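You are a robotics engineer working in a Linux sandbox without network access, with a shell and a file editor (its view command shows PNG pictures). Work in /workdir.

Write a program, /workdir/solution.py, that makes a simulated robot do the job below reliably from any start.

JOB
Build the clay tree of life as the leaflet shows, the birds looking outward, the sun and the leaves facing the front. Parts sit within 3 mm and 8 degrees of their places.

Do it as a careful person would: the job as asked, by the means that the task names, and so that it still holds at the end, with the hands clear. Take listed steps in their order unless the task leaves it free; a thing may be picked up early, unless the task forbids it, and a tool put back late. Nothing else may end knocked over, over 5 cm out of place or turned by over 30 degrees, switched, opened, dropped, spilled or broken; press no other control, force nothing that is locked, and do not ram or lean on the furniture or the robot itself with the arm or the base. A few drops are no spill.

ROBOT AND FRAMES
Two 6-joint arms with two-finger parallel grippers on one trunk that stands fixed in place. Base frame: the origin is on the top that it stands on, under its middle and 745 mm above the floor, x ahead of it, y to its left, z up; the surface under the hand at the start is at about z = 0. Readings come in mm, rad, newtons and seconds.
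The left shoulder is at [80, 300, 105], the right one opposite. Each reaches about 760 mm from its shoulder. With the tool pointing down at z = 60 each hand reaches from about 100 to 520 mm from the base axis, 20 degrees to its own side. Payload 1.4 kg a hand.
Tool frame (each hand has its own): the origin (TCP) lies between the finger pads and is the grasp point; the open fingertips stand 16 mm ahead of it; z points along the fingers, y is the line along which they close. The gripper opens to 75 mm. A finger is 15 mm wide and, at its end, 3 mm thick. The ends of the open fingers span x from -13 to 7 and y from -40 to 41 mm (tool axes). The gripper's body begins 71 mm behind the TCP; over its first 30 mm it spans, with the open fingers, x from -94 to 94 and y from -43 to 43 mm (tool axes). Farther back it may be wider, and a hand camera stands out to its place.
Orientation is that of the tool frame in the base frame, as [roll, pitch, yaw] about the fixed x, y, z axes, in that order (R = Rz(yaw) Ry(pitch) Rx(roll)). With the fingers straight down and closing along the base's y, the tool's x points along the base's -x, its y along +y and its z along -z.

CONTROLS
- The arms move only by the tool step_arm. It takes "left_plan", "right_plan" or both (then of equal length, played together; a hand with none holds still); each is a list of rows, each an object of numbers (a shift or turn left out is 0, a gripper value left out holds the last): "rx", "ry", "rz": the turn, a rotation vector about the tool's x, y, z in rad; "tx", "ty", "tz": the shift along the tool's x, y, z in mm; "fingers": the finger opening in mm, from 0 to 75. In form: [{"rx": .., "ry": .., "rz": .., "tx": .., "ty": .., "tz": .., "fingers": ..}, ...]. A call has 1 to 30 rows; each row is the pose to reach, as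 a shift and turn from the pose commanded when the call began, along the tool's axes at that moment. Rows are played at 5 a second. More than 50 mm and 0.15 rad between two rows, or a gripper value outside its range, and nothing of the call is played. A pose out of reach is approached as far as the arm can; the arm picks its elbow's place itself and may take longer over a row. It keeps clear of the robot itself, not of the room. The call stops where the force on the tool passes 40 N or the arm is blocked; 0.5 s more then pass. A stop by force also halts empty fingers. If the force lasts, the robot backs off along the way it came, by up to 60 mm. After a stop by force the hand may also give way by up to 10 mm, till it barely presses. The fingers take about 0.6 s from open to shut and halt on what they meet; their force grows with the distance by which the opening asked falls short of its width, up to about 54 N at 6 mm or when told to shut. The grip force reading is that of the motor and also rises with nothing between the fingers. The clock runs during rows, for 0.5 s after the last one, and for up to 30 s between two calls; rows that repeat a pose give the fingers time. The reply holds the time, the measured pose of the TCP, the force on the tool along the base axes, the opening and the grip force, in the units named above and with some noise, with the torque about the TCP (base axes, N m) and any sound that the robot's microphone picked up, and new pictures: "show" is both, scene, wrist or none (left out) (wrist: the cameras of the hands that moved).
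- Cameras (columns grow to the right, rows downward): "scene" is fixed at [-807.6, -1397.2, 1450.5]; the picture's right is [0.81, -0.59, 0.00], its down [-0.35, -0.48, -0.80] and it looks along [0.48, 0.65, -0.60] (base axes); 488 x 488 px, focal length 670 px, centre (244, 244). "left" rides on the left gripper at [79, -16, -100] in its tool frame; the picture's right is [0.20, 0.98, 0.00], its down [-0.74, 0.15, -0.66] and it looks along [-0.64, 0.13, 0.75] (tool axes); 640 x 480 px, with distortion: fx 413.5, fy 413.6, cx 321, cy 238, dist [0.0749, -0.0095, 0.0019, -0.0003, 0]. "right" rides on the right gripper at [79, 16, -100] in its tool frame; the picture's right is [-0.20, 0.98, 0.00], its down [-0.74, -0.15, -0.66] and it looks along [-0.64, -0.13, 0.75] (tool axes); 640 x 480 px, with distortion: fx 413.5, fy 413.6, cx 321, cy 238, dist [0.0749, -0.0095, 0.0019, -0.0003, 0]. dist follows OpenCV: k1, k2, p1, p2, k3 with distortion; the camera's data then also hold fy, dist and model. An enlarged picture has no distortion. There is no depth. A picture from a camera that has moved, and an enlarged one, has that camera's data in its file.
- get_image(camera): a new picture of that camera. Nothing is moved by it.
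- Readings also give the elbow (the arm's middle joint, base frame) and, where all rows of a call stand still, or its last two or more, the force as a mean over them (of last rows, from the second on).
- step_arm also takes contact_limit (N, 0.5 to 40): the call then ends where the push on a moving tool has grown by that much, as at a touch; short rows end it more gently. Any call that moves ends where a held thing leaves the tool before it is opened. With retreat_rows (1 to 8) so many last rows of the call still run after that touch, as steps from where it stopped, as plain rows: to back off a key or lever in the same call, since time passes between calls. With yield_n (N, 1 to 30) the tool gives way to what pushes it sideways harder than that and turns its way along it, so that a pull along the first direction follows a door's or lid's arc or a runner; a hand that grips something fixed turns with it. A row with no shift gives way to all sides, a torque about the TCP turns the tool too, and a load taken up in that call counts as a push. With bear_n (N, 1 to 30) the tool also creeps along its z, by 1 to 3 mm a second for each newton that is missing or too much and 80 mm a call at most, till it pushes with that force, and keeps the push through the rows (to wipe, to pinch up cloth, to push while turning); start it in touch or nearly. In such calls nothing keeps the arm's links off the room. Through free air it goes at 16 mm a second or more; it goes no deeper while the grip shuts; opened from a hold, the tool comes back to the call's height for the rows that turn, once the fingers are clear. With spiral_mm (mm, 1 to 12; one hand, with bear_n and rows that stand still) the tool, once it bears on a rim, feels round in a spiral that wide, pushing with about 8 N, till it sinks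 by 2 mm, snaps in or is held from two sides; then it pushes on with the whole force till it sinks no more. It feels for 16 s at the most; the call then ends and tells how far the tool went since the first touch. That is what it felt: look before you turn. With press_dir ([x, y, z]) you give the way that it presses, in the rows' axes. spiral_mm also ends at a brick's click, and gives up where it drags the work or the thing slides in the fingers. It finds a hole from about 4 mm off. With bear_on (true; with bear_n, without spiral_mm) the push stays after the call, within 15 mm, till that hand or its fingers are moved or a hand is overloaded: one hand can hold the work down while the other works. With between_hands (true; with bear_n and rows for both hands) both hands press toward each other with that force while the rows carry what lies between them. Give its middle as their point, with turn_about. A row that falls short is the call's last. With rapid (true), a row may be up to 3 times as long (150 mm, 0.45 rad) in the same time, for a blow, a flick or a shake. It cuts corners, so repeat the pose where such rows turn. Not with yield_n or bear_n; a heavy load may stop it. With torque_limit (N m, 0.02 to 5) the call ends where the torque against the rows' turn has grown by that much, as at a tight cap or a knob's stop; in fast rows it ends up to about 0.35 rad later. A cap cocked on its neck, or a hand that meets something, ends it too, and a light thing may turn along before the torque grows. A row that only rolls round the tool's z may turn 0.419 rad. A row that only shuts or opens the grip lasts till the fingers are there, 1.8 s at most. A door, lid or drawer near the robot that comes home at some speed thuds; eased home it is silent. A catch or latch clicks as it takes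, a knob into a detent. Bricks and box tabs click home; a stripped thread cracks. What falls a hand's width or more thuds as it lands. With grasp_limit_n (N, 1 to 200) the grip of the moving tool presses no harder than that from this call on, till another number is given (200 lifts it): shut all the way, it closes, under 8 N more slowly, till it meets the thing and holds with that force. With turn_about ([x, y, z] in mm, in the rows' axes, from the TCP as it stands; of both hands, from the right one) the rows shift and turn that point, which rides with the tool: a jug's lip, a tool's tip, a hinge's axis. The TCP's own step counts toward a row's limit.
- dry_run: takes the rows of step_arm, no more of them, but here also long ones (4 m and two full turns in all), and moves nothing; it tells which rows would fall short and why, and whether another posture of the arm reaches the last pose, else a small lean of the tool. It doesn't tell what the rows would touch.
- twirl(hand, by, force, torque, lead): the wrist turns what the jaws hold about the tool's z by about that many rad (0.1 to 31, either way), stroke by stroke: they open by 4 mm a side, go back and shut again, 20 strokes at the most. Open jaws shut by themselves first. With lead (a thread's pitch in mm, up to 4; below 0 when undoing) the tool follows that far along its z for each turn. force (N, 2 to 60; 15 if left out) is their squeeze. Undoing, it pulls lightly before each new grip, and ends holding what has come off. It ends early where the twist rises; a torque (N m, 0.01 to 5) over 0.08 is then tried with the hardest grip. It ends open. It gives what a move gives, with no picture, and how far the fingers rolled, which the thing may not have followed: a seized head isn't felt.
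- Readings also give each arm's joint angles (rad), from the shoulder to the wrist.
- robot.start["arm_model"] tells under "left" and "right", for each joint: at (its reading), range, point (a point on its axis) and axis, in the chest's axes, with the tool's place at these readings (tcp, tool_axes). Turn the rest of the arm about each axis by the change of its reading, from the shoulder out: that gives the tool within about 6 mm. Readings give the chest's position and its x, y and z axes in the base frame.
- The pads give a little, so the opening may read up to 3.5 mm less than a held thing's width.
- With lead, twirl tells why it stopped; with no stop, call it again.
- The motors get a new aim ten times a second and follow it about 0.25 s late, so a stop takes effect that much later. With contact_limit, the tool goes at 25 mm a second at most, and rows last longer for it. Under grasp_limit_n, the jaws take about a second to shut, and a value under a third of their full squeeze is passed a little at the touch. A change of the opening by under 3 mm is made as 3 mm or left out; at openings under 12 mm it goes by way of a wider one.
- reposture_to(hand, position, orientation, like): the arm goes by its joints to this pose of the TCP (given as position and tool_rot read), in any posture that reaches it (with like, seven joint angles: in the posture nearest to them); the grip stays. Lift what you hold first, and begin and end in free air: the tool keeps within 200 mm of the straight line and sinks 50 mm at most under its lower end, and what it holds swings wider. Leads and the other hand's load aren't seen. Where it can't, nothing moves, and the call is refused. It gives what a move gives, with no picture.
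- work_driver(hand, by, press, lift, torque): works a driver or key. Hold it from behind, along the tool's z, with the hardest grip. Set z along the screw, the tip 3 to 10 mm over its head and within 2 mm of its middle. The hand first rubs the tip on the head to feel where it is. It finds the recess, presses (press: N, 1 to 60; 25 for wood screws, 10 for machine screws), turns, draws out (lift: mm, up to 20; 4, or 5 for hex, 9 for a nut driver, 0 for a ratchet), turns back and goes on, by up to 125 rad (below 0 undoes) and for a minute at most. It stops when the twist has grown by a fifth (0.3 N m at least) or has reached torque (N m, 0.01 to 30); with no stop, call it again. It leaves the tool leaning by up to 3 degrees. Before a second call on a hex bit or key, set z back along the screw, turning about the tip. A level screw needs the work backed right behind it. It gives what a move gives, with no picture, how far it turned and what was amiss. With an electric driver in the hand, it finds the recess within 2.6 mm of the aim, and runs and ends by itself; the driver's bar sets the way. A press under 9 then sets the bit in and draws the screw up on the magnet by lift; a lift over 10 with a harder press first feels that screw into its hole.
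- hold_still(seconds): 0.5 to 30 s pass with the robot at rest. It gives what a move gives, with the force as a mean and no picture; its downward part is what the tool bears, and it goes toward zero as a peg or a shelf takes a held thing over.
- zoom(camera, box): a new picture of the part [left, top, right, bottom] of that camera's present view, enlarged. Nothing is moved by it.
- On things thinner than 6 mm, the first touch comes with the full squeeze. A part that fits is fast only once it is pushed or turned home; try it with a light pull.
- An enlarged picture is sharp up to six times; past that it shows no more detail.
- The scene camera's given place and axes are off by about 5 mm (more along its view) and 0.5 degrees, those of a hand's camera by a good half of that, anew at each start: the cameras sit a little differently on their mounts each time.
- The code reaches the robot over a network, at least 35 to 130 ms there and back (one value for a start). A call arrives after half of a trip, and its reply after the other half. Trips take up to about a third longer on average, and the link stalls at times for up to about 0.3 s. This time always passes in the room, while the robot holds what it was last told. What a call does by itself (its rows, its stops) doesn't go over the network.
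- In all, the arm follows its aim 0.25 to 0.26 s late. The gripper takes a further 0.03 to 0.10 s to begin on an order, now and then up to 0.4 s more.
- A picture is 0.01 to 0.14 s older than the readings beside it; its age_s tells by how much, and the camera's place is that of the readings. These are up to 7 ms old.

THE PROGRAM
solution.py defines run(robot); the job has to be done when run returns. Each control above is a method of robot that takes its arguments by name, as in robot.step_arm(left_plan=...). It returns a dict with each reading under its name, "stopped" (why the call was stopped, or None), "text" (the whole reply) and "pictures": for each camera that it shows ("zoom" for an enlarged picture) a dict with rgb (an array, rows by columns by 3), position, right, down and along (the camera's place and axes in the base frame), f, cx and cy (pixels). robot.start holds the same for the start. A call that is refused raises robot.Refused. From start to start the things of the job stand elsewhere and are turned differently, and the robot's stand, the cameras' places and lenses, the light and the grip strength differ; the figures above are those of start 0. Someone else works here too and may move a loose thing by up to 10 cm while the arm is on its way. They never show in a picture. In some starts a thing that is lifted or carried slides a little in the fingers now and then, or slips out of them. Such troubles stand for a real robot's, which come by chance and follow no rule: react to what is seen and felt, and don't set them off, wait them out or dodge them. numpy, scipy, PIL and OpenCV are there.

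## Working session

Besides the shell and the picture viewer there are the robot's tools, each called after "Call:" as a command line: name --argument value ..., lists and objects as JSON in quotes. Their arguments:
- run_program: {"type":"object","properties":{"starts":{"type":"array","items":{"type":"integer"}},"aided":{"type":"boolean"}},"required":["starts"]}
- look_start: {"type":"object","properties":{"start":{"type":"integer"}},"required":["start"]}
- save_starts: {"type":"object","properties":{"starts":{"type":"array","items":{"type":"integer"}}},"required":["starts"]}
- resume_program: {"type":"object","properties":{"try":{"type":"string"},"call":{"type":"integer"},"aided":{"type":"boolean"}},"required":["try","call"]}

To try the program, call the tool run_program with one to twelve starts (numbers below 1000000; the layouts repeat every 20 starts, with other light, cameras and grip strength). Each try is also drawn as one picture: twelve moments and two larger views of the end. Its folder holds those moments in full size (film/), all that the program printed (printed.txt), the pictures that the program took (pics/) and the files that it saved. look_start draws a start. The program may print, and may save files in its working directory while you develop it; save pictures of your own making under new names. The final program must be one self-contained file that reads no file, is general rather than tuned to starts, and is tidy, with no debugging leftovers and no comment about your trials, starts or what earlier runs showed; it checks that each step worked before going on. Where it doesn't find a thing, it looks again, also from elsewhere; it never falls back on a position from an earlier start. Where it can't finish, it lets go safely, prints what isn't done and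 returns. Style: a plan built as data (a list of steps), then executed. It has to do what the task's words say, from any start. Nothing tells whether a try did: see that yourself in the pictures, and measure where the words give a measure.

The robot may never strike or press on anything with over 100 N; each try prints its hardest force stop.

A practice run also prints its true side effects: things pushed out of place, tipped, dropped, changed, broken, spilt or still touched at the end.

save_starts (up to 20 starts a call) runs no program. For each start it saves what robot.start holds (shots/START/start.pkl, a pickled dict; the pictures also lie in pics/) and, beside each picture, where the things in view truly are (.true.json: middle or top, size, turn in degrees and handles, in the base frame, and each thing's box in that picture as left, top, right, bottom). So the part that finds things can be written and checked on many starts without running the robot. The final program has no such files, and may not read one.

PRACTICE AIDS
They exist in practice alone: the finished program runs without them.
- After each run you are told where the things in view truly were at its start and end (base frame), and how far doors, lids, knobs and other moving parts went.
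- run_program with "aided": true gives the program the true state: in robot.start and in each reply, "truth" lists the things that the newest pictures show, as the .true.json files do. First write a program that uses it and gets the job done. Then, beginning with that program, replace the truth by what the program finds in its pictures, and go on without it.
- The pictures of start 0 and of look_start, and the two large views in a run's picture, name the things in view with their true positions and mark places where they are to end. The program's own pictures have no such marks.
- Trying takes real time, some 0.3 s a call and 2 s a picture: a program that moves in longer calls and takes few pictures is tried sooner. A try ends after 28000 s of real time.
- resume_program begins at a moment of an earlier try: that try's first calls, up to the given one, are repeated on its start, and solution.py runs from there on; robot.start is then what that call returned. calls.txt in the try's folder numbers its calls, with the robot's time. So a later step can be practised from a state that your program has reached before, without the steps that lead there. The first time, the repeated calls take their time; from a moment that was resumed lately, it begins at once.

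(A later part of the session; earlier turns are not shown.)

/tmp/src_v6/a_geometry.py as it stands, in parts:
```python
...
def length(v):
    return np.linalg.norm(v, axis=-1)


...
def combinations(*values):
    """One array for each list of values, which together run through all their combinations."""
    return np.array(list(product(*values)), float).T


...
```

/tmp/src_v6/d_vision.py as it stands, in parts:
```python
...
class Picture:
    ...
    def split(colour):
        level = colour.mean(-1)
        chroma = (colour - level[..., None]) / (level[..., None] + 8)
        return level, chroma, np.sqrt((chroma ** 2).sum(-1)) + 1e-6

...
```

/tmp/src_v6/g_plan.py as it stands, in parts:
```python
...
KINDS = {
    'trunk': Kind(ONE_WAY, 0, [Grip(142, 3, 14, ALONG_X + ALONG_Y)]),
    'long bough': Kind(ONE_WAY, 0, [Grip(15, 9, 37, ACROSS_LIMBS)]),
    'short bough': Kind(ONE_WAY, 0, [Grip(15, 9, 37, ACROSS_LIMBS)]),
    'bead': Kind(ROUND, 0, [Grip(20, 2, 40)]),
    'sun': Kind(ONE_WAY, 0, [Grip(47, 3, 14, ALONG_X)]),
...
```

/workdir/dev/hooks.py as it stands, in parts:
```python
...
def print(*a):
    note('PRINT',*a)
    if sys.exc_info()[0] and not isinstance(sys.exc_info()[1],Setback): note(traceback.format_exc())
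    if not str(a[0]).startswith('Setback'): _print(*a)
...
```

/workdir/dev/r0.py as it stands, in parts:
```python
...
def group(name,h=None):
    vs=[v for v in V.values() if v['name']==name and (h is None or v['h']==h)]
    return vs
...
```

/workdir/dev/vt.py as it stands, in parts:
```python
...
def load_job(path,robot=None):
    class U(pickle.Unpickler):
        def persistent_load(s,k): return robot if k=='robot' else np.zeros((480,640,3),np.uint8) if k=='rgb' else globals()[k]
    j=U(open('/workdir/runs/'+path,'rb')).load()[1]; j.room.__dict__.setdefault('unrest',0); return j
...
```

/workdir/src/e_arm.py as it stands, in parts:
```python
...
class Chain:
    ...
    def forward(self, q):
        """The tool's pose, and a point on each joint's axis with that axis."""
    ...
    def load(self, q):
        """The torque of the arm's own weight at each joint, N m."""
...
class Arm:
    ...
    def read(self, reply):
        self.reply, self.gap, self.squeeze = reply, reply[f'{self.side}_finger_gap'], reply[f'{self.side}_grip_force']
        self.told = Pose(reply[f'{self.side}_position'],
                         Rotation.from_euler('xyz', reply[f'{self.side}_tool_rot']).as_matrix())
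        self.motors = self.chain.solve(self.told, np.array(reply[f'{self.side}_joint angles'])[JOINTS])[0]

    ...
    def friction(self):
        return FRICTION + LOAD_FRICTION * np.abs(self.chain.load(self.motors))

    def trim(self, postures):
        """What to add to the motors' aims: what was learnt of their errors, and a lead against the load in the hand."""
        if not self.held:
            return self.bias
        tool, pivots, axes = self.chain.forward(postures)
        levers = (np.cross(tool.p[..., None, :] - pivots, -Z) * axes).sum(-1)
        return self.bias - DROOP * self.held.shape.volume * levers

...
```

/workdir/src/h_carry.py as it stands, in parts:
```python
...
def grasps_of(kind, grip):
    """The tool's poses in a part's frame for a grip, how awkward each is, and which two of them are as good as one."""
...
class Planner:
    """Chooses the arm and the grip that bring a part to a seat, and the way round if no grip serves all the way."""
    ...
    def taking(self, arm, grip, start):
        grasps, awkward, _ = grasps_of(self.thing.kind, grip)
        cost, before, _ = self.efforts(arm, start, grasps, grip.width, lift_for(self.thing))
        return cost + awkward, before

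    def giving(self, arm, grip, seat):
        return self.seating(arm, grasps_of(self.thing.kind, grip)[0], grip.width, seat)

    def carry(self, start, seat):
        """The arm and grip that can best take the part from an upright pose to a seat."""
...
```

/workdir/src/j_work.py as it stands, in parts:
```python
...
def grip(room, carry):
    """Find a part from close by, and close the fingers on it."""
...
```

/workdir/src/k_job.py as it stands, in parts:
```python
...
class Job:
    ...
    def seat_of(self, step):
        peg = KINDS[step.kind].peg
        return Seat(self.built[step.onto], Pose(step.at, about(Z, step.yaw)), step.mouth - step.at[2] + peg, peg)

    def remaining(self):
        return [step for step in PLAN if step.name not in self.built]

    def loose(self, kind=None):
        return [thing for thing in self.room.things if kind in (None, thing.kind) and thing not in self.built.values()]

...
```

```bash
cd /workdir; for s in 113 114 115 111 116 117 118 119; do echo "=== $s"; grep -E "DROP|PRINT|TAKE|REDIRECT|text|Error" runs/023_start$s/log.txt | awk '/DROP [a-z]/{f=7} /PRINT|REDIRECT|HAND/{if(f<2)f=2} f>0{print; f--}' | cut -c1-150 | awk '{k=$0; sub(/^\[[0-9]+\] */,"",k); if(k!=p) print; p=k}' | grep -v "forced slip\|heard: thud" | head -24; done
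```

```text
=== 113
[396] DROP right holder at [329.2 -227.7  75.7] 0 of 13
[465] TAKE holder [331. -226.1  15.8] right yaw 74 w 24.50 at [-0.5 -1.7 22.9] pitch 25 roll 0 cost 1.83 lies 0.32 
[503] TAKE bead [330.2 463.2  0.2] left yaw 106 w 40 at [-0.7 2.5 14.5] pitch 35 roll 0 cost 4.78 lies 0.79 
[543] TAKE short bough [460.6 -259.4  -0. ] right yaw 50 w 37 at [-0.9 -1. 15.4] pitch 30 roll 0 cost 6.42 lies 0.03 
[592] TAKE sun [330.7 -341.1  -0.3] right yaw 90 w 14 at [-0. -0.6 41.9] pitch 5 roll 0 cost 10.75 lies 0.33 
[610] TAKE sun [244.9 -71.4  0. ] left yaw -90 w 14 at [0. -2.4 42.5] pitch 40 roll 0 cost 3.04 lies 0.00 
[826] DROP left candle at [249.2 469.3 137.7] 3 of 21
[897] TAKE candle [245.5 -341.1  -0.5] left yaw -69 w 14 at [1.7 -6.2 43.1] pitch 60 roll 0 cost 7.56 lies 0.21 
[931] PRINT Setback: no hand can take the candle.
[1825] PRINT GAVE UP left to do: ['right candle']
=== 114
[457] DROP bead at [395.7 189. 195.8] 17 of 24
[526] TAKE bead [414. 179.  40.1] left yaw 77 w 42.00 at [0.5 -1.8 21.2] pitch 150 roll 0 cost 4.01 lies 179.31 
[536] PRINT Setback: the fingers did not close on the bead.
[607] TAKE bead [414.3 178.8 40. ] left yaw 76 w 42.00 at [0.5 -1.8 21.2] pitch 150 roll 0 cost 4.39 lies 179.84 
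[610] PRINT Setback: the bead is not where it was.
[678] PRINT Setback: no hand can take the bead.
[1448] PRINT GAVE UP left to do: ['bead', 'short bough', 'sun', 'left yellow flower', 'right yellow flower', 'left bird', 'right bird', 'left candle',
=== 115
[72] PRINT Setback: the trunk is not where it was.
[106]  REDIRECT to peg rack [331. 405.3 16. ] tilt 0.00 cost 11.25
[126] TAKE trunk [275.4 113.2  0. ] right yaw 90 w 14 at [ 0.  1.2 137. ] pitch 25 roll 0 cost 0.47 lies 0.00 
[567] DROP short bough at [401.6 -16. 180.4] 15 of 22
[636] TAKE short bough [412.7 -12.4  0.4] left yaw -77 w 37 at [-0.3 1.3 15.5] pitch 25 roll 0 cost 2.45 lies 0.17 
[666] TAKE sun [330.6 -341.3  0. ] right yaw 90 w 14 at [-0. -0.6 41.9] pitch 5 roll 0 cost 10.10 lies 0.12 
[683] TAKE sun [395.5 -71.4  0. ] right yaw 90 w 14 at [0.  2. 42.3] pitch 35 roll 0 cost 2.52 lies 0.00 
[728] TAKE yellow flower [245.7 404.8 17.5] left yaw 75 w 33 at [0.4 1.6 16.2] pitch 30 roll 0 cost 3.95 lies 0.46 
[929] DROP right candle at [253.7 -221.  281.1] 22 of 37
[999] PRINT Setback: no hand can take the candle.
[1896] PRINT GAVE UP left to do: ['right candle']
=== 111
[360] DROP right pink flower at [336.7 -165.6 109.8] 2 of 16
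[428] TAKE pink flower [285.3 -181.6  26.2] right yaw -51 w 6.00 at [ 0.  0. -11.6] pitch 165 roll 0 cost 6.58 lies 179.26 
[438]  REDIRECT to HANDOVER at [253.2 -76.1 199.5] cost 5.00
[441] TAKE pink flower [256.9 -57.5 197.4] left yaw -85 w 33 at [0.9 -0.9 16. ] pitch 25 roll 0 cost 0 lies 85.93 FROM HAND
[454]  REDIRECT to long bough [333.4 -4.7 91.9] tilt 0.00 cost 0.62
[488] TAKE holder [245.6 288.6 15.6] left yaw -60 w 24.50 at [-0.9 1.5 22.9] pitch 25 roll 0 cost 1.30 lies 0.11 
[796] DROP left bird at [351.9 311.4 141.9] 6 of 39
[866] TAKE bird [352.8 325.4 -2.1] left yaw 70 w 6.00 at [-0. 19.4 26.5] pitch 30 roll 0 cost 9.46 lies 40.55 
[869] PRINT Setback: the bird is not where it was.
[937] TAKE bird [368.4 325.3  6.5] left yaw -45 w 14.00 at [4.4 -2.6 1.9] pitch 75 roll 0 cost 109.58 lies 69.74 
[947]  REDIRECT to mat [287. -83.5 10.8] tilt 90.00 cost 2.84
[955] TAKE bird [287. -83.5 10.8] right yaw 135 w 6.00 at [ 4.4 -1.2 -12.6] pitch 120 roll 0 cost 9.73 lies 90.00 
[968]  REDIRECT to HANDOVER at [240.6 -69.1 196.3] cost 7.07
[971] TAKE bird [251.7 -54.1 188.7] left yaw -22 w 21 at [-0.2 -0.3 15.6] pitch 37 roll 10 cost 0 lies 67.20 FROM HAND
[982]  REDIRECT to short bough [334.6 189.7 168.1] tilt 0.00 cost 1.02
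[1017] TAKE bird [245.7 -225.2  17.6] left yaw -90 w 21 at [-0.  0.2 15.6] pitch 35 roll 0 cost 2.95 lies 0.59 
[1181] PRINT ok left to do: []
=== 116
[451] PRINT Setback: the bead is not where it was.
[519] TAKE bead [390.6 420.3 -0.4] left yaw 30 w 40 at [2.7 1.5 14.8] pitch 40 roll 0 cost 4.53 lies 0.17 
[605] DROP sun at [338.5 -344.9 100.3] 3 of 19
[674] TAKE sun [344.4 -342.4  -0.1] right yaw 88 w 14 at [-0. -0.6 41.9] pitch 5 roll 0 cost 10.41 lies 0.23 
[689] TAKE sun [245.2 -91.7  0. ] left yaw -90 w 14 at [0. -2.4 42.5] pitch 40 roll 0 cost 2.83 lies 0.00 
[728] TAKE yellow flower [245.7 384.5 17.7] left yaw 75 w 33 at [0.4 1.6 16.2] pitch 30 roll 0 cost 3.88 lies 0.56 
[741] DROP left yellow flower at [381.3 159.6 198.9] 21 of 24
[810] TAKE yellow flower [407.4 174.5  8.4] left yaw 28 w 28.00 at [-13.3  0.  21.9] pitch 45 roll 0 cost 6.39 lies 67.62 
[821]  REDIRECT to short bough [332.9 125.1 150.1] tilt 0.00 cost 1.47
[841] TAKE yellow flower [245.7 -188.  17.3] left yaw -105 w 33 at [-0.3 -1.2 16. ] pitch 25 roll 0 cost 3.12 lies 1.32 
[887] TAKE bird [330.5 326.4 18.3] left yaw 95 w 21 at [-0.2 -0.5 15.7] pitch 28 roll 11 cost 5.62 lies 1.34 
[955]  REDIRECT to short bough [331.7 -18.1 168.2] tilt 0.19 cost 2.57
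[992] TAKE candle [245.2 443.  -0.9] left yaw 3 w 14 at [4.4 0. 41.2] pitch 40 roll 0 cost 3.74 lies 0.10 
[1095] PRINT ok left to do: []
=== 117
[182] DROP left leaf at [318.7 154.2 168.9] 15 of 18
[250] TAKE leaf [400.9 142.6  6.8] left yaw -38 w 6.00 at [-5.3 -1.4 -11. ] pitch 90 roll 0 cost 10.32 lies 93.72 
[261]  REDIRECT to HANDOVER at [249.6 -21.7 179.9] cost 8.55
[263] TAKE leaf [261.1 -34.5 183.7] right yaw 26 w 8 at [-0. -0.9 24.5] pitch 30 roll 0 cost 0 lies 19.44 FROM HAND
[275]  REDIRECT to long bough [312.7 130.8 82. ] tilt 0.00 cost 3.62
[300] TAKE leaf [225.5 -303.4  17.3] right yaw 90 w 8 at [-0. -1. 24.8] pitch 10 roll 0 cost 11.02 lies 0.38 
[614] PRINT Setback: the right arm stopped: stopped in row 11 (right hand): the held thing left the tool; the commanded pose is now the measured one.
[682] TAKE sun [356.5 -240.4  23.3] right yaw 8 w 38.00 at [2.1 -0.6 9.6] pitch 105 roll 0 cost 5.19 lies 105.57 
[692]  REDIRECT to HANDOVER at [248.9 -59.5 199.2] cost 5.68
[694] TAKE sun [244.9 -64.6 190.3] left yaw 16 w 14 at [0. -2.4 42.5] pitch 40 roll 0 cost 0 lies 75.85 FROM HAND
[707]  REDIRECT to trunk [312.7 75.8 144. ] tilt 0.00 cost 0.73
[735] TAKE yellow flower [225.3 384.7 17.9] left yaw 75 w 33 at [0.4 1.6 16.2] pitch 30 roll 0 cost 3.92 lies 0.61 
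[913] DROP left candle at [233.9 453.5 129.9] 3 of 22
[985] TAKE candle [236.9 461.2 25. ] left yaw 60 w 14.00 at [-3.1 -0. 49.9] pitch 75 roll 0 cost 5.66 lies 90.97 
[995]  REDIRECT to holder [312.9 223.5 119. ] tilt 0.27 cost 1.91
[1025] TAKE candle [225.4 -361.6  -0.3] right yaw -65 w 14 at [2.2 -3.8 41.2] pitch 40 roll 0 cost 4.03 lies 0.30 
[1082] PRINT ok left to do: []
=== 118
[240] DROP right leaf at [264.1 -284.7 106.5] 43 of 47
[310] TAKE leaf [276.4 -289.  20.9] right yaw 16 w 6.00 at [-0.  2.2 -9.6] pitch 75 roll 0 cost 8.89 lies 95.38 
[313] PRINT Setback: the right arm cannot reach that far.
[381] TAKE leaf [275.5 -288.1  22. ] right yaw 9 w 6.00 at [1.9 0.5 -7. ] pitch 90 roll 0 cost 12.37 lies 91.01 
[388] PRINT Setback: the fingers did not close on the leaf.
[392] TAKE leaf [276.1 -287.4  21.8] right yaw 10 w 6.00 at [2. 0. -7.] pitch 90 roll 0 cost 13.03 lies 92.51 
[399] PRINT Setback: the fingers did not close on the leaf.
[466] TAKE leaf [299. -285.5  6.9] right yaw 27 w 16.00 at [-5.1 -0.1 3.9] pitch 75 roll 0 cost 22.51 lies 95.66 
[477]  REDIRECT to HANDOVER at [266.1 -51.5 209. ] cost 23.42
[479] TAKE leaf [271.3 -43.8 199.4] left yaw 159 w 8 at [-0. -0.8 24.4] pitch 40 roll 0 cost 0 lies 86.97 FROM HAND
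[497]  REDIRECT to peg rack [330.8 404.8 16. ] tilt 0.00 cost 11.45
[524] TAKE leaf [330.5 404.  16.4] left yaw 0 w 8 at [-0.  0.9 24.6] pitch 25 roll 0 cost 7.61 lies 0.27 
[1022] DROP right bird at [322.3 11.2 251.8] 21 of 23
[1090] TAKE bird [403.7 -26.9 11.4] right yaw 37 w 6.00 at [-3.4 0.9 -7. ] pitch 90 roll 0 cost 9.12 lies 97.65 
[1105]  REDIRECT to HANDOVER at [320.7 -116.7 249.2] cost 7.32
[1108] TAKE bird [321.7 -105.8 247.9] left yaw -54 w 21 at [0.2 0.6 15.7] pitch 23 roll 11 cost 0 lies 99.95 FROM HAND
[1126]  REDIRECT to short bough [333.5  1.6 168.1] tilt 0.00 cost 3.15
[1190] TAKE candle [245.9 462.5 -0.4] left yaw 12 w 14 at [4.2 1.1 41.2] pitch 40 roll 0 cost 3.49 lies 0.36 
[1244] PRINT Setback: the right arm stopped: out of reach.
[1247]  REDIRECT to holder [331.5 -52.3 119.1] tilt 0.24 cost 0.46
[1299] PRINT ok left to do: []
=== 119
[149] DROP long bough at [341.3 133. 220.6] 15 of 17
[219] TAKE long bough [433.6 141.6 21.8] left yaw -93 w 24.00 at [-3.9 9.3 11. ] pitch 90 roll 90 cost 5.91 lies 101.00 
[231]  REDIRECT to HANDOVER at [258. -20.5 199.7] cost 7.71
[233] TAKE long bough [251. -32.1 181.2] right yaw 81 w 37 at [0.4 -1.4 14.9] pitch 50 roll 0 cost 0 lies 32.23 FROM HAND
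[245]  REDIRECT to trunk [333.1 95.5 60. ] tilt 0.00 cost 2.11
[268] TAKE leaf [330.8 289.  16.9] left yaw -89 w 8 at [-0.  0.8 24.4] pitch 40 roll 0 cost 2.71 lies 0.35 
[735] DROP left bird at [309.1 244.8 220.1] 32 of 44
[804] TAKE bird [245.9 173.3 11.5] left yaw -158 w 42.00 at [2.9 4.9 20.5] pitch 90 roll -30 cost 10.38 lies 97.26 
[815]  REDIRECT to short bough [333.5 189.5 168. ] tilt 0.00 cost 0.93
[839] TAKE bird [245.9 -225.7  17.9] left yaw -90 w 21 at [-0.  0.2 15.6] pitch 35 roll 0 cost 2.97 lies 1.03 
[879] TAKE candle [246.2 462.9 -0.9] left yaw 12 w 14 at [4.2 1.1 41.2] pitch 40 roll 0 cost 3.85 lies 0.41 
[921] TAKE candle [245.6 -341.3  -0.1] right yaw -53 w 14 at [3.1 -3.1 41.2] pitch 40 roll 0 cost 3.91 lies 0.10 
[990] PRINT ok left to do: []
```

```bash
cd /workdir; awk -F'[][]' '$2>=564 && $2<=606' runs/023_start112/log.txt | grep -v "fit#" | cut -c1-190 | head -64; grep PRINT runs/023_start112/log.txt | cut -c1-100 | awk '{$1="";print}' | uniq -c
```

```text
[564]  CHECK xy [0.1 0.1] over 0.15 lean [0.2 0.1] yaw 0.00 offsets [-1.1 -1.1 0.4] [2.2 -0.8 -0.2] gap 54.20 chi 0/0/0
[564] STATE 10 call 564 real 2377 cpu 274 {'reposture_to': 1, 'step_arm': 1446, 'get_image': 112, 'zoom': 129}
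[564] STEP short bough
[564] TAKE short bough [460.8 -259.7  0.1] right yaw 50 w 37 at [-0.9 -1. 15.5] pitch 25 roll 0 cost 6.68 lies 0.19 
[565]   fingers 51.00 gap 50.50 force 0.10
[566]   sweep right 15 off [-0.  0.6 1.9]
[568]   inch right off [1. -0.8 2.2] deg 0.41 F [-0.6 0. -0.3]
[569]   inch right off [0.3 -0.  1.6] deg 0.26 F [-0.9 -0.2 0.1]
[570]   fingers 0 gap 36.20 force 16.60
[571]   fingers None gap 36.20 force 16.40
[572]   inch right off [0.4 -0.2 -1.3] deg 0.19 F [1.6 0.2 -1.2]
[573]  HOLD True moved [0.6 -0. -0.1] [-0.1 -0.2 -0.1] gap 36.20
[573]  TARGET trunk [332.6 95.3 122. ] tilt 0.01 as planned True
[574]   sweep left 15 off [0.9 0.9 2.8]
[575]  TREE trunk [332.5 95.3  0. ] 0.05 offsets [0. 0. 0.] [0.8 -0.2 0.6] chi 0
[576]   sweep right 23 off [-0.5 1.3 2.9]
[578]  TREE trunk [332.5 95.3  0. ] 0.05 offsets [0. 0. 0.] [0.9 -0.1 0.1] chi 0
[579]   sweep right 7 off [-2.2 1.1 4.6]
[579]  watcher at [-191.4 169.6 112.8] own [-86. -78.6 94.7]
[581]  TREE trunk [332.6 95.4  0. ] 0.05 offsets [-1.6 -0.9 -0.9] [1.1 -0.1 -0. ] chi 0/0
[583]  SIGHT xy [-5.7 -1.2] over 14.26 lean [-0. -1.1] yaw 0.59 offsets [-2.7 -1.8 -2.3] [1.2 0.5 0.5] gap 36.20 chi 1/4/1/0
[584]   inch right off [-1.8 0.7 -5.5] deg 0.93 F [3.3 4. 1.2]
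[585]   inch right off [0.7 3.2 -4.9] deg 0.42 F [-1.6 -2.8 -5.3]
[586]   inch right off [-0.7 -0.9 8.6] deg 1.29 F [-3.7 -7.7 -7.7]
[588]  SIGHT xy [1.4 -0.9] over 14.32 lean [-0.9 -1.5] yaw -0.09 offsets [-2.2 -2. -1.4] [1.  0.3 -0.2] gap 36.20 chi 3/3/2/2
[589]   inch right off [-0. -1.8 1.4] deg 0.16 F [-4.2 -8. -7.2]
[590]   inch right off [-0.2 -0.8 -2.3] deg 0.61 F [3.1 4.9 1.8]
[591]   inch right off [0.3 -0.5 -8.1] deg 1.38 F [4.7 8.6 2.3]
[593]  SIGHT xy [-0.3 -0.4] over -6.97 lean [0.6 1.2] yaw 0.07 offsets [-2.8 -1.9 -2. ] [1.5 0.2 0.4] gap 36.20 chi 1/1/0/0
[594]   inch right off [-0.2 0.5 7.8] deg 1.24 F [-1.7 -2.1 -3. ]
[596]  SIGHT xy [1.7 2.4] over 1.61 lean [-0.9 -1.1] yaw 0.00 offsets [-2.2 -1.7 -1.5] [1.1 0.2 -0.1] gap 36.20 chi 0/1/0/0
[596] PRINT Setback: the right arm cannot reach that far.
[596] STATE c596 call 596 real 2520 cpu 292 {'reposture_to': 1, 'step_arm': 1534, 'get_image': 116, 'zoom': 136}
[597]   fingers None gap 75.10 force 0.10
[598]   fingers None gap 36.20 force 16.50
[598] PRINT Setback: the right arm cannot reach that far.
[598] STATE c598 call 598 real 2526 cpu 292 {'reposture_to': 1, 'step_arm': 1540, 'get_image': 116, 'zoom': 136}
[599]   fingers None gap 75.10 force 0.20
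[600]   fingers None gap 36.20 force 16.60
[600] PRINT Setback: the right arm cannot reach that far.
[600] STATE c600 call 600 real 2529 cpu 292 {'reposture_to': 1, 'step_arm': 1543, 'get_image': 116, 'zoom': 136}
[601]   fingers None gap 75.10 force 0.10
[602]   fingers None gap 36.20 force 16.90
[602] PRINT Setback: the right arm cannot reach that far.
[602] STATE c602 call 602 real 2533 cpu 292 {'reposture_to': 1, 'step_arm': 1546, 'get_image': 116, 'zoom': 136}
[603]   fingers None gap 75.10 force 0.00
[604]   fingers None gap 36.20 force 17.00
[604] PRINT Setback: the right arm cannot reach that far.
[604] STATE c604 call 604 real 2537 cpu 292 {'reposture_to': 1, 'step_arm': 1549, 'get_image': 116, 'zoom': 136}
[605]   fingers None gap 75.10 force 0.00
[606]   fingers None gap 36.20 force 16.70
[606] PRINT Setback: the right arm cannot reach that far.
[606] STATE c606 call 606 real 2539 cpu 292 {'reposture_to': 1, 'step_arm': 1552, 'get_image': 116, 'zoom': 136}
      1  PRINT Setback: forced slip.
     39  PRINT Setback: the right arm cannot reach that far.
      1  PRINT GAVE UP left to do: ['short bough', 'sun', 'left yellow flower', 'right yellow flower',
```

```bash
cd /workdir; cat > /tmp/a.py <<'E'
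exec(open('/workdir/dev/vt.py').read())
np.set_printoptions(precision=3)
L=pickle.load(open('/workdir/runs/023_start112/log.pkl','rb'))
job=load_job('023_start112/state_c596.pkl'); a=job.room.arms[1]
print(a.chain.low,a.chain.high); print('offsets',a.calibration.offsets,'sag',a.calibration.sag*a.chain.load(a.motors),'bias',a.bias,'trim',a.trim(a.posture),'fric',a.friction())
print('posture',a.posture,'arrival',job.carry.arrival)
for e in L:
    if e['t']=='pic' and e['side']=='right' and 570<e['call']<600: print(e['call'],e['motors'],e['cmd']-e['motors'],e['tp'])
# margins over all runs
import glob
for f in sorted(glob.glob('/workdir/runs/02[13]_*/log.pkl')):
    if '110' in f: continue
    L=pickle.load(open(f,'rb')); out=[]
    for e in L:
        if e['t']=='pic':
            m=np.minimum(e['motors']-a.chain.low,a.chain.high-e['motors'])
            if m.min()<.04: out.append((e['call'],e['side'][0],int(m.argmin()),int(m.min()*1000)))
    print(f.split('/')[3],len(out),sorted(out,key=lambda o:o[3])[:6])
E
dev/py /tmp/a.py 2>&1 | cut -c1-220
```

```text
[-2.583 -1.536  0.035 -1.536  0.035 -2.059] [3.019 2.059 3.054 1.536 3.107 2.059]
offsets [-0.003 -0.001  0.032  0.063 -0.025 -0.01 ] sag [-0.     0.011  0.006  0.009 -0.    -0.   ] bias [ 0.    -0.008 -0.006 -0.005  0.003  0.001] trim [ 0.    -0.017 -0.015 -0.01   0.004  0.001] fric [0.007 0.026 0.01
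posture [1.013 0.687 0.636 1.383 1.621 0.127] arrival [1.012 0.716 0.538 1.469 1.615 0.13 ]
573 [ 0.052  0.264  1.768  0.704  1.281 -0.771] [-0.001 -0.014 -0.006 -0.006 -0.003 -0.001] [ 457.165 -262.635   51.09 ]
578 [ 0.662  0.369  0.914  1.139  1.504 -0.2  ] [-0.    -0.01  -0.001 -0.011  0.005  0.006] [425.339 -27.773 244.038]
581 [1.017 0.697 0.501 1.389 1.632 0.135] [-0.     0.    -0.01   0.     0.011  0.007] [328.279  93.33  202.406]
582 [1.017 0.697 0.501 1.389 1.632 0.135] [-0.     0.    -0.01   0.     0.011  0.007] [326.657  92.427 201.497]
587 [1.01  0.697 0.51  1.37  1.643 0.136] [-0.001 -0.004  0.    -0.007  0.003  0.001] [330.733  92.456 198.767]
592 [1.017 0.737 0.514 1.381 1.645 0.135] [ 0.001 -0.029 -0.015 -0.011  0.004  0.002] [331.015  93.746 179.526]
595 [1.015 0.677 0.598 1.311 1.645 0.137] [-0.002 -0.016  0.011 -0.014  0.     0.002] [330.794  95.433 186.572]
021_start0 0 []
021_start1 1 [(171, 'l', 5, 21)]
021_start2 2 [(356, 'r', 3, 21), (172, 'l', 5, 23)]
021_start3 1 [(238, 'r', 5, 25)]
021_start52 0 []
021_start53 0 []
021_start54 5 [(76, 'l', 3, 21), (715, 'l', 3, 21), (760, 'l', 3, 29), (951, 'l', 3, 34), (955, 'l', 3, 38)]
021_start55 0 []
021_start56 0 []
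021_start57 1 [(241, 'r', 5, 27)]
021_start58 2 [(780, 'l', 3, 20), (738, 'l', 3, 34)]
021_start59 1 [(168, 'l', 5, 32)]
023_start108 1 [(184, 'l', 5, 6)]
023_start109 0 []
023_start111 0 []
023_start112 0 []
023_start113 2 [(172, 'l', 5, 37), (733, 'l', 3, 38)]
023_start114 19 [(690, 'l', 3, 19), (1257, 'l', 3, 19), (470, 'l', 3, 21), (550, 'l', 3, 24), (1273, 'l', 3, 24), (1120, 'l', 3, 26)]
023_start115 0 []
023_start116 0 []
023_start117 1 [(337, 'r', 5, 35)]
023_start118 5 [(596, 'l', 3, 10), (1189, 'l', 3, 16), (877, 'l', 3, 23), (1004, 'l', 3, 37), (332, 'l', 3, 38)]
023_start119 1 [(272, 'l', 5, 34)]
```

```bash
cd /workdir; cat > /tmp/a.py <<'E'
exec(open('/workdir/dev/vt.py').read())
np.set_printoptions(precision=2)
job=load_job('023_start112/state_10.pkl'); a=job.room.arms[1]
for j3 in (.04,.1,.2,.3,.4,.5,.6,.7,.9):
    q=a.chain.rest.copy(); q[2]=j3; _,p,_=a.chain.forward(q); print(j3,round(float(length(p[3]-p[1])),1),end='; ')
print()
for run in ('023_start112','023_start119'):
  job=load_job(run+'/state_10.pkl'); a=job.room.arms[1]
  st=job.remaining()[0]; seat=job.seat_of(st); t=job.loose(st.kind)[0]; P=Planner(job.room,t,seat); grip=KINDS[st.kind].grips[0]
  G,awk,alike=grasps_of(st.kind,grip); tk,_=P.taking(a,grip,t.pose); gv,over=P.giving(a,grip,seat)
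  yaw,pitch,roll=combinations(grip.yaws, range(0, 85, 5), grip.rolls)
  for k in np.argsort(tk+gv)[:9]: print(yaw[k],pitch[k],f'take {tk[k]:.2f} give {gv[k]:.2f}',over[k])
E
dev/py /tmp/a.py 2>&1 | cut -c1-220; grep -h "TAKE short bough" runs/02[0-3]*/log.txt | sed 's/.*\(right\|left\) yaw/\1 yaw/' | awk '{print $1,$3,$(NF-6)}' | sort | uniq -c
```

```text
0.04 513.6; 0.1 514.9; 0.2 516.1; 0.3 516.0; 0.4 514.6; 0.5 511.9; 0.6 507.9; 0.7 502.7; 0.9 488.4; 
50.0 25.0 take 0.50 give 2.49 [1.01 0.72 0.54 1.47 1.61 0.13]
50.0 30.0 take 2.41 give 0.85 [1.02 0.53 0.87 1.23 1.63 0.13]
-120.0 0.0 take inf give inf [0. 0. 0. 0. 0. 0.]
-120.0 5.0 take inf give inf [0. 0. 0. 0. 0. 0.]
-120.0 20.0 take inf give inf [0. 0. 0. 0. 0. 0.]
-120.0 25.0 take inf give inf [0. 0. 0. 0. 0. 0.]
-120.0 10.0 take inf give inf [0. 0. 0. 0. 0. 0.]
-120.0 15.0 take inf give inf [0. 0. 0. 0. 0. 0.]
-120.0 40.0 take inf give inf [0. 0. 0. 0. 0. 0.]
50.0 30.0 take 1.53 give 0.84 [0.98 0.57 0.8  1.25 1.61 0.1 ]
-120.0 0.0 take inf give inf [0. 0. 0. 0. 0. 0.]
-120.0 10.0 take inf give inf [0. 0. 0. 0. 0. 0.]
-120.0 5.0 take inf give inf [0. 0. 0. 0. 0. 0.]
-120.0 20.0 take inf give inf [0. 0. 0. 0. 0. 0.]
-120.0 25.0 take inf give inf [0. 0. 0. 0. 0. 0.]
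-120.0 30.0 take inf give inf [0. 0. 0. 0. 0. 0.]
-120.0 15.0 take inf give inf [0. 0. 0. 0. 0. 0.]
-120.0 40.0 take inf give inf [0. 0. 0. 0. 0. 0.]
      1 left -77 25
      4 right 50 25
     15 right 50 30
```

```bash
cd /workdir; cat > /tmp/st.py <<'E'
import re,glob,numpy as np,collections
S=collections.defaultdict(list)
for f in sorted(glob.glob('/workdir/runs/02[013]_*/log.txt')):
    if '110' in f: continue
    step=None
    for l in open(f):
        m=re.match(r'\[(\d+)\] STEP (.*)',l)
        if m: step=m.group(2); n=0; offs=[]; run=f.split('/')[3][9:]
        if step and ' SIGHT' in l: n+=1
        m=re.match(r'\[(\d+)\]   inch (\w+) off \[(.*?)\]',l)
        if m and step and n: offs.append(np.linalg.norm(np.array(m.group(3).split(),float)))
        if step and ' CHECK' in l: S[step].append((n,np.median(offs),max(offs))); step=None
for k,v in S.items():
    v=np.array(v); print(f'{k:22} n={len(v):2} sights mean {v[:,0].mean():.1f} max {v[:,0].max():.0f}  off med {v[:,1].mean():.1f} max {np.sort(v[:,2])[-3:].round(1)}')
E
python3 /tmp/st.py; grep -h PRINT runs/02[01]*/log.txt runs/023_start1{11,13,14,15,16,17,18,19}/log.txt | cut -d' ' -f3- | cut -c1-70 | sort | uniq -c | sort -rn | head -30
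```

```text
pear                   n=25 sights mean 3.8 max 10  off med 1.2 max [3.6 3.6 4.1]
apple                  n=24 sights mean 4.1 max 7  off med 1.5 max [5.5 6.2 7.5]
long bough             n=22 sights mean 3.9 max 6  off med 1.8 max [4.3 4.5 5. ]
left leaf              n=22 sights mean 4.0 max 6  off med 1.2 max [3.4 5.7 5.9]
right leaf             n=40 sights mean 5.1 max 6  off med 1.4 max [4.4 4.8 5.1]
left pink flower       n=20 sights mean 4.2 max 6  off med 1.1 max [2.9 3.2 3.7]
right pink flower      n=20 sights mean 4.9 max 6  off med 1.5 max [4.2 4.7 7. ]
left holder            n=20 sights mean 3.9 max 5  off med 1.1 max [3.3 3.8 4.4]
right holder           n=20 sights mean 4.5 max 6  off med 1.3 max [3.9 4.1 4.6]
bead                   n=19 sights mean 4.1 max 6  off med 1.3 max [3.4 3.5 4.9]
short bough            n=18 sights mean 4.6 max 6  off med 2.3 max [8.9 9.3 9.8]
sun                    n=18 sights mean 4.2 max 6  off med 1.6 max [3.9 3.9 4.3]
left yellow flower     n=18 sights mean 4.1 max 6  off med 1.4 max [3.5 4.7 7.1]
right yellow flower    n=17 sights mean 4.5 max 6  off med 1.7 max [5.2 5.6 6.1]
left bird              n=17 sights mean 3.9 max 6  off med 1.3 max [3.3 3.7 8.8]
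right bird             n=18 sights mean 4.6 max 9  off med 1.6 max [5.4 5.4 6.4]
left candle            n=17 sights mean 3.8 max 5  off med 1.2 max [3.3 3.6 3.7]
right candle           n=16 sights mean 5.1 max 12  off med 1.5 max [4.2 4.8 5. ]
     52 Setback: no hand can take the candle.
     23 Setback: no hand can take the bead.
     21 Setback: list index out of range.
     15 ok left to do: []
     15 Setback: forced slip.
      9 Setback: no grip brings the yellow flower to its seat.
      2 Setback: the trunk is not where it was.
      2 Setback: the fingers did not close on the leaf.
      2 Setback: the bead is not where it was.
      2 GAVE UP left to do: []
      2 GAVE UP left to do: ['right candle']
      1 Setback: the trunk has been moved.
      1 Setback: the right arm stopped: stopped in row 11 (right hand): the he
      1 Setback: the right arm stopped: out of reach.
      1 Setback: the right arm cannot reach that far.
      1 Setback: the left arm stopped: stopped in row 6 (left hand): the held 
      1 Setback: the left arm stopped: out of reach.
      1 Setback: the fingers did not close on the bead.
      1 Setback: the candle does not sit right.
      1 Setback: the bird is not where it was.
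      1 GAVE UP left to do: ['right yellow flower', 'left bird', 'right bird',
      1 GAVE UP left to do: ['pear', 'apple', 'long bough', 'left leaf', 'righ
      1 GAVE UP left to do: ['bead', 'short bough', 'sun', 'left yellow flower
```

```bash
cd /workdir; grep -E "pink" runs/023_start110/truth.txt | head -14 | cut -c1-100; awk -F'[][]' '$2>=277 && $2<=476' runs/023_start110/log.txt | grep -E "pink|PRINT|built" | cut -c1-150 | head -24;  awk -F'[][]' '$2>=476 && $2<=540' runs/023_start110/log.txt | grep -E "SIGHT|PRINT|inch" | cut -c1-150 | head -24
```

```text
[1] pink clay flower ((245.0, 346.0, 33.0), -90.0, 0)
[1] pink clay flower ((330.0, -168.0, 33.0), -90.0, 0)
[271] pink clay flower ((244.0, 346.0, 33.0), -90.0, 0)
[273] pink clay flower ((245.0, 345.0, 61.0), -90.0, 0)
[273] pink clay flower ((330.0, -168.0, 33.0), -90.0, 0)
[275] pink clay flower ((245.0, 346.0, 61.0), -90.0, 0)
[277] pink clay flower ((332.0, 194.0, 157.0), -105.0, 6)
[277] pink clay flower ((330.0, -168.0, 33.0), -90.0, 0)
[278] pink clay flower ((331.0, 195.0, 107.0), -103.0, 0)
[484] pink clay flower ((331.0, -171.0, 55.0), -90.0, 0)
[485] pink clay flower ((329.0, -168.0, 57.0), -90.0, 1)
[486] pink clay flower ((331.0, 195.0, 107.0), -103.0, 0)
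[486] pink clay flower ((329.0, -168.0, 58.0), -90.0, 1)
[487] pink clay flower ((437.0, 176.0, 256.0), -39.0, 9)
[277] DROP left pink flower at [330.2 176.7 165.6] 16 of 18
[279] PRINT Setback: forced slip.
[346]   found pink flower [330.5 -187.6  17.7] yaw -0.27 tilt 0.72
[346]   found pink flower [329.6 -187.5  17.9] yaw -0.01 tilt 2.31
[346]   built pear [-0.4 -0.1 0.1] tilt 0.11 yaw -0.00 world [299. 116.  20.1]
[346]   built apple [-0.2 0.3 0.6] tilt 0.48 yaw 0.00 world [298.7 35.3 20.6]
[346]   built long bough [-0.2 0.1 -0. ] tilt 0.00 yaw 0.50 world [332.6 75.8 60. ]
[346]   built left leaf [-0.4 0. -0. ] tilt 0.18 yaw -0.97 world [331.7 130.8 82. ]
[346]   built right leaf [-0.1 0.2 -0.2] tilt 0.28 yaw 1.07 world [333.  21.  81.8]
[346] STEP left pink flower
[346] PRINT Setback: no hand can take the pink flower.
[475]   found pink flower [330.1 -187.5  18.1] yaw -0.02 tilt 0.75
[475]   built pear [-0.4 -0.1 0.1] tilt 0.11 yaw -0.00 world [299. 116.  20.1]
[475]   built apple [-0.2 0.3 0.6] tilt 0.48 yaw 0.00 world [298.8 35.3 20.6]
[475]   built long bough [-0.2 0.1 -0. ] tilt 0.00 yaw 0.50 world [332.6 75.8 60. ]
[475]   built left leaf [-0.4 0. -0. ] tilt 0.18 yaw -0.97 world [331.7 130.8 82. ]
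[475]   built right leaf [-0.1 0.2 -0.2] tilt 0.28 yaw 1.07 world [333.1 21.  81.8]
[475] STEP left pink flower
[475] TAKE pink flower [330.1 -187.5  18.1] left yaw -75 w 33 at [0.5 -2. 16.3] pitch 35 roll 0 cost 4.27 lies 0.75 
[480]   inch left off [-0.8 0.8 -1.7] deg 0.46 F [-0.5 1.6 -0.5]
[481]   inch left off [-0.7 -0.8 0.9] deg 0.16 F [0.7 0.2 -0.8]
[485]   inch left off [-1.2 0.3 -3.5] deg 0.30 F [-0.5 0.7 -1.2]
[498]  SIGHT xy [3.5 -3.3] over 29.04 lean [-3.6 -3.2] yaw -0.00 offsets [0.7 0.8 -0.6] [-1.3 1.4 -0.5] gap 30.40 chi 0/0/0/0
[499]   inch left off [11.7 -6.3 11.8] deg 4.71 F [0.3 -1.7 1.1]
[500]   inch left off [11.9 -6.4 10.9] deg 4.53 F [0.8 -1.4 1.7]
[502]  SIGHT xy [15.1 -7.8] over 13.82 lean [-4.  2.2] yaw -0.00 offsets [0.9 0.8 -0.9] [-1.4 1.4 -0.5] gap 30.40 chi 0/0/0/0
[503]   inch left off [13.6 -7.2 11.5] deg 4.96 F [-0.4 -1.3 1.2]
[504]   inch left off [12.4 -6.2 10.8] deg 4.66 F [0.8 -1.5 1.8]
[506]  SIGHT xy [14.5 -7.3] over 14.21 lean [-4.1 1.8] yaw 0.00 offsets [1.1 0.7 -0.8] [-1.6 1.5 -0.6] gap 30.40 chi 0/1/0/0
[507]   inch left off [14.2 -6.7 12. ] deg 5.24 F [0.2 -0.6 2.2]
[508]   inch left off [12.7 -7.2 11.1] deg 4.80 F [1.2 -0.8 2.8]
[510]  SIGHT xy [14.8 -7.3] over 14.02 lean [-4.4 1.9] yaw -0.00 offsets [1.3 0.8 -0.9] [-1.6 1.4 -0.6] gap 30.40 chi 0/1/0/0
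[511]   inch left off [13.9 -6.5 11.5] deg 5.28 F [0.9 -1.8 2.2]
[512]   inch left off [12.5 -7.2 11. ] deg 4.73 F [0.1 -0.4 2.8]
[514]  SIGHT xy [14.6 -7.3] over 14.02 lean [-4.4 1.9] yaw 0.00 offsets [1.4 0.9 -0.9] [-1.6 1.4 -0.6] gap 30.40 chi 0/1/0/0
[516]   inch left off [15.7 -7.8 20.3] deg 6.49 F [1.3 -0.3 6.6]
[518]  SIGHT xy [17. -9.4] over 13.33 lean [-5.9 2. ] yaw 0.00 offsets [1.  0.9 -1.1] [-1.2 1.2 -0.5] gap 30.40 chi 0/0/0/0
[519]   inch left off [10. -6.  6.4] deg 3.57 F [-0.2 -0.1 0.1]
[521]  SIGHT xy [15.1 -4.2] over 15.11 lean [-3.3 2.5] yaw -0.00 offsets [1.1 0.8 -1.9] [-0.2 1.2 -1. ] gap 30.40 chi 0/1/0/0
[522]   inch left off [12.9 -6. 10.7] deg 4.67 F [1.3 -0.1 1.2]
[523]   inch left off [12.2 -5.4 10.4] deg 4.44 F [0.7 -1.4 2.1]
[525]  SIGHT xy [16.1 -4.5] over 13.91 lean [-4.2 1.4] yaw 0.00 offsets [1.6 0.5 -1.4] [-0.5 1.5 -1. ] gap 30.40 chi 0/1/0/0
[526]   inch left off [14.6 -5.1 11.2] deg 4.97 F [2.8 -0.4 3.5]
```

```bash
cd /workdir; grep -E "bead" runs/023_start114/truth.txt | tail -22 | cut -c1-100; awk -F'[][]' '$2>=526 && $2<=540' runs/023_start114/log.txt | cut -c1-150 | tail -22; echo; grep -E "candle" runs/023_start115/truth.txt | tail -8 | cut -c1-100; grep "found candle" runs/023_start115/log.txt | tail -3;  grep "found candle" runs/023_start113/log.txt | tail -4; grep -E "candle" runs/023_start113/truth.txt | tail -8 | cut -c1-100; grep "found leaf" runs/023_start108/log.txt | tail -2; grep "found leaf" runs/023_start109/log.txt | tail -2; grep leaf runs/023_start109/truth.txt | tail -3
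```

```text
[1] trunk bead ((330.0, 462.0, 29.0), -90.0, 0)
[451] trunk bead ((331.0, 462.0, 29.0), -92.0, 0)
[453] trunk bead ((331.0, 463.0, 56.0), -92.0, 0)
[457] trunk bead ((378.0, 189.0, 206.0), -168.0, 7)
[458] trunk bead ((393.0, 178.0, 29.0), -166.0, 0)
[535] trunk bead ((394.0, 178.0, 29.0), -167.0, 0)
[609] trunk bead ((334.0, 211.0, 29.0), -175.0, 0)
[526]   built left pink flower [0.1 0.3 -0.1] tilt 0.22 yaw 0.00 world [352.5 196.3 91.8]
[526]   built right pink flower [0.1 0.3 -0. ] tilt 0.09 yaw 0.00 world [353.9 -3.6 91.8]
[526]   built left holder [0.2 0.1 -0. ] tilt 0.25 yaw 0.00 world [352.1 244.2 109.8]
[526]   built right holder [-0.3 0.2 0.1] tilt 0.24 yaw -0.00 world [353.8 -51.8 110. ]
[526] STATE c526 call 526 real 2090 cpu 254 {'reposture_to': 1, 'step_arm': 1256, 'get_image': 106, 'zoom': 102}
[526] STEP bead
[526] TAKE bead [414. 179.  40.1] left yaw 77 w 42.00 at [0.5 -1.8 21.2] pitch 150 roll 0 cost 4.01 lies 179.31 
[527]   fingers 56.00 gap 55.70 force 0.00
[529]   sweep left 37 off [-0.7 3.3 1. ]
[530]  fit#678 bead 0.46 d [-0.1 0.2 0.5] [0.5 0.2 0. ]
[530]  fit#679 bead 0.46 d [-0.1 0.2 0.5] [0.5 0.2 0. ]
[531]   inch left off [-1.7 3.6 -2. ] deg 0.94 F [-1.1 -1. -1.9]
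[532]   inch left off [1.  1.8 -1.3] deg 0.61 F [0.1 0.4 0.1]
[533]   inch left off [1. 0.8 1.2] deg 0.44 F [-1.1 -0.4 -0.5]
[534]   inch left off [0.5 0.6 -0. ] deg 0.24 F [0.9 0. -0.4]
[535]   fingers 0 gap 35.50 force 16.40
[536]   fingers None gap 35.50 force 16.60
[536] PRINT Setback: the fingers did not close on the bead.
[536] STATE c536 call 536 real 2213 cpu 287 {'reposture_to': 1, 'step_arm': 1302, 'get_image': 106, 'zoom': 103}
[537]   fingers None gap 35.50 force 16.20
[539]   inch left off [-1.8 -1.9 -1.9] deg 0.50 F [-2. -0.6 -1.4]
[540]   inch left off [-1.3 -2.6 -0.5] deg 0.30 F [-0.9 -0.7 0.4]

[902] thin candle ((317.0, 228.0, 182.0), -161.0, 0)
[905] thin candle ((317.0, 227.0, 181.0), -161.0, 0)
[908] candle holder ((317.0, 228.0, 123.0), -87.0, 0)
[908] thin candle ((317.0, 228.0, 171.0), -161.0, 0)
[908] candle holder ((316.0, -69.0, 123.0), -46.0, 0)
[911] candle holder ((316.0, 228.0, 123.0), -87.0, 0)
[911] thin candle ((316.0, 227.0, 166.0), -161.0, 0)
[914] thin candle ((316.0, 227.0, 163.0), -161.0, 0)
[1754]   found candle [546.3 -53.1 -30.3] yaw -115.48 tilt 92.57
[1824]   found candle [546.3 -53.1 -30.3] yaw -115.48 tilt 92.57
[1892]   found candle [546.3 -53.1 -30.3] yaw -115.48 tilt 92.57
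[1615]   found candle [518.6 -145.  -0.2] yaw 83.91 tilt 83.88
[1685]   found candle [518.6 -145.  -0.2] yaw 83.91 tilt 83.88
[1754]   found candle [518.6 -145.  -0.2] yaw 83.91 tilt 83.88
[1821]   found candle [518.6 -145.  -0.2] yaw 83.91 tilt 83.88
[913] thin candle ((333.0, 243.0, 195.0), -66.0, 0)
[922] candle holder ((332.0, 243.0, 123.0), -106.0, 0)
[922] candle holder ((332.0, -53.0, 123.0), -81.0, 0)
[925] candle holder ((332.0, 243.0, 123.0), -106.0, 2)
[928] candle holder ((332.0, 243.0, 123.0), -106.0, 0)
[928] candle holder ((332.0, -53.0, 123.0), -81.0, 0)
[939] thin candle ((332.0, 243.0, 163.0), -66.0, 0)
[940] thin candle ((-295.0, 833.0, -738.0), 18.0, 90)
[1118]   found leaf [364.7 188.  6.7] yaw 132.38 tilt 95.24
[1190]   found leaf [364.9 188.4  5.8] yaw 130.88 tilt 93.38
[1113]   found leaf [154.2 -301.4  -0.9] yaw 26.07 tilt 96.32
[1183]   found leaf [154.5 -300.9  -0.6] yaw 19.98 tilt 92.99
[211] clay leaf ((243.0, -294.0, 199.0), 1.0, 27)
[212] clay leaf ((331.0, 150.0, 101.0), -89.0, 0)
[212] clay leaf ((162.0, -320.0, 6.0), 104.0, 95)
```

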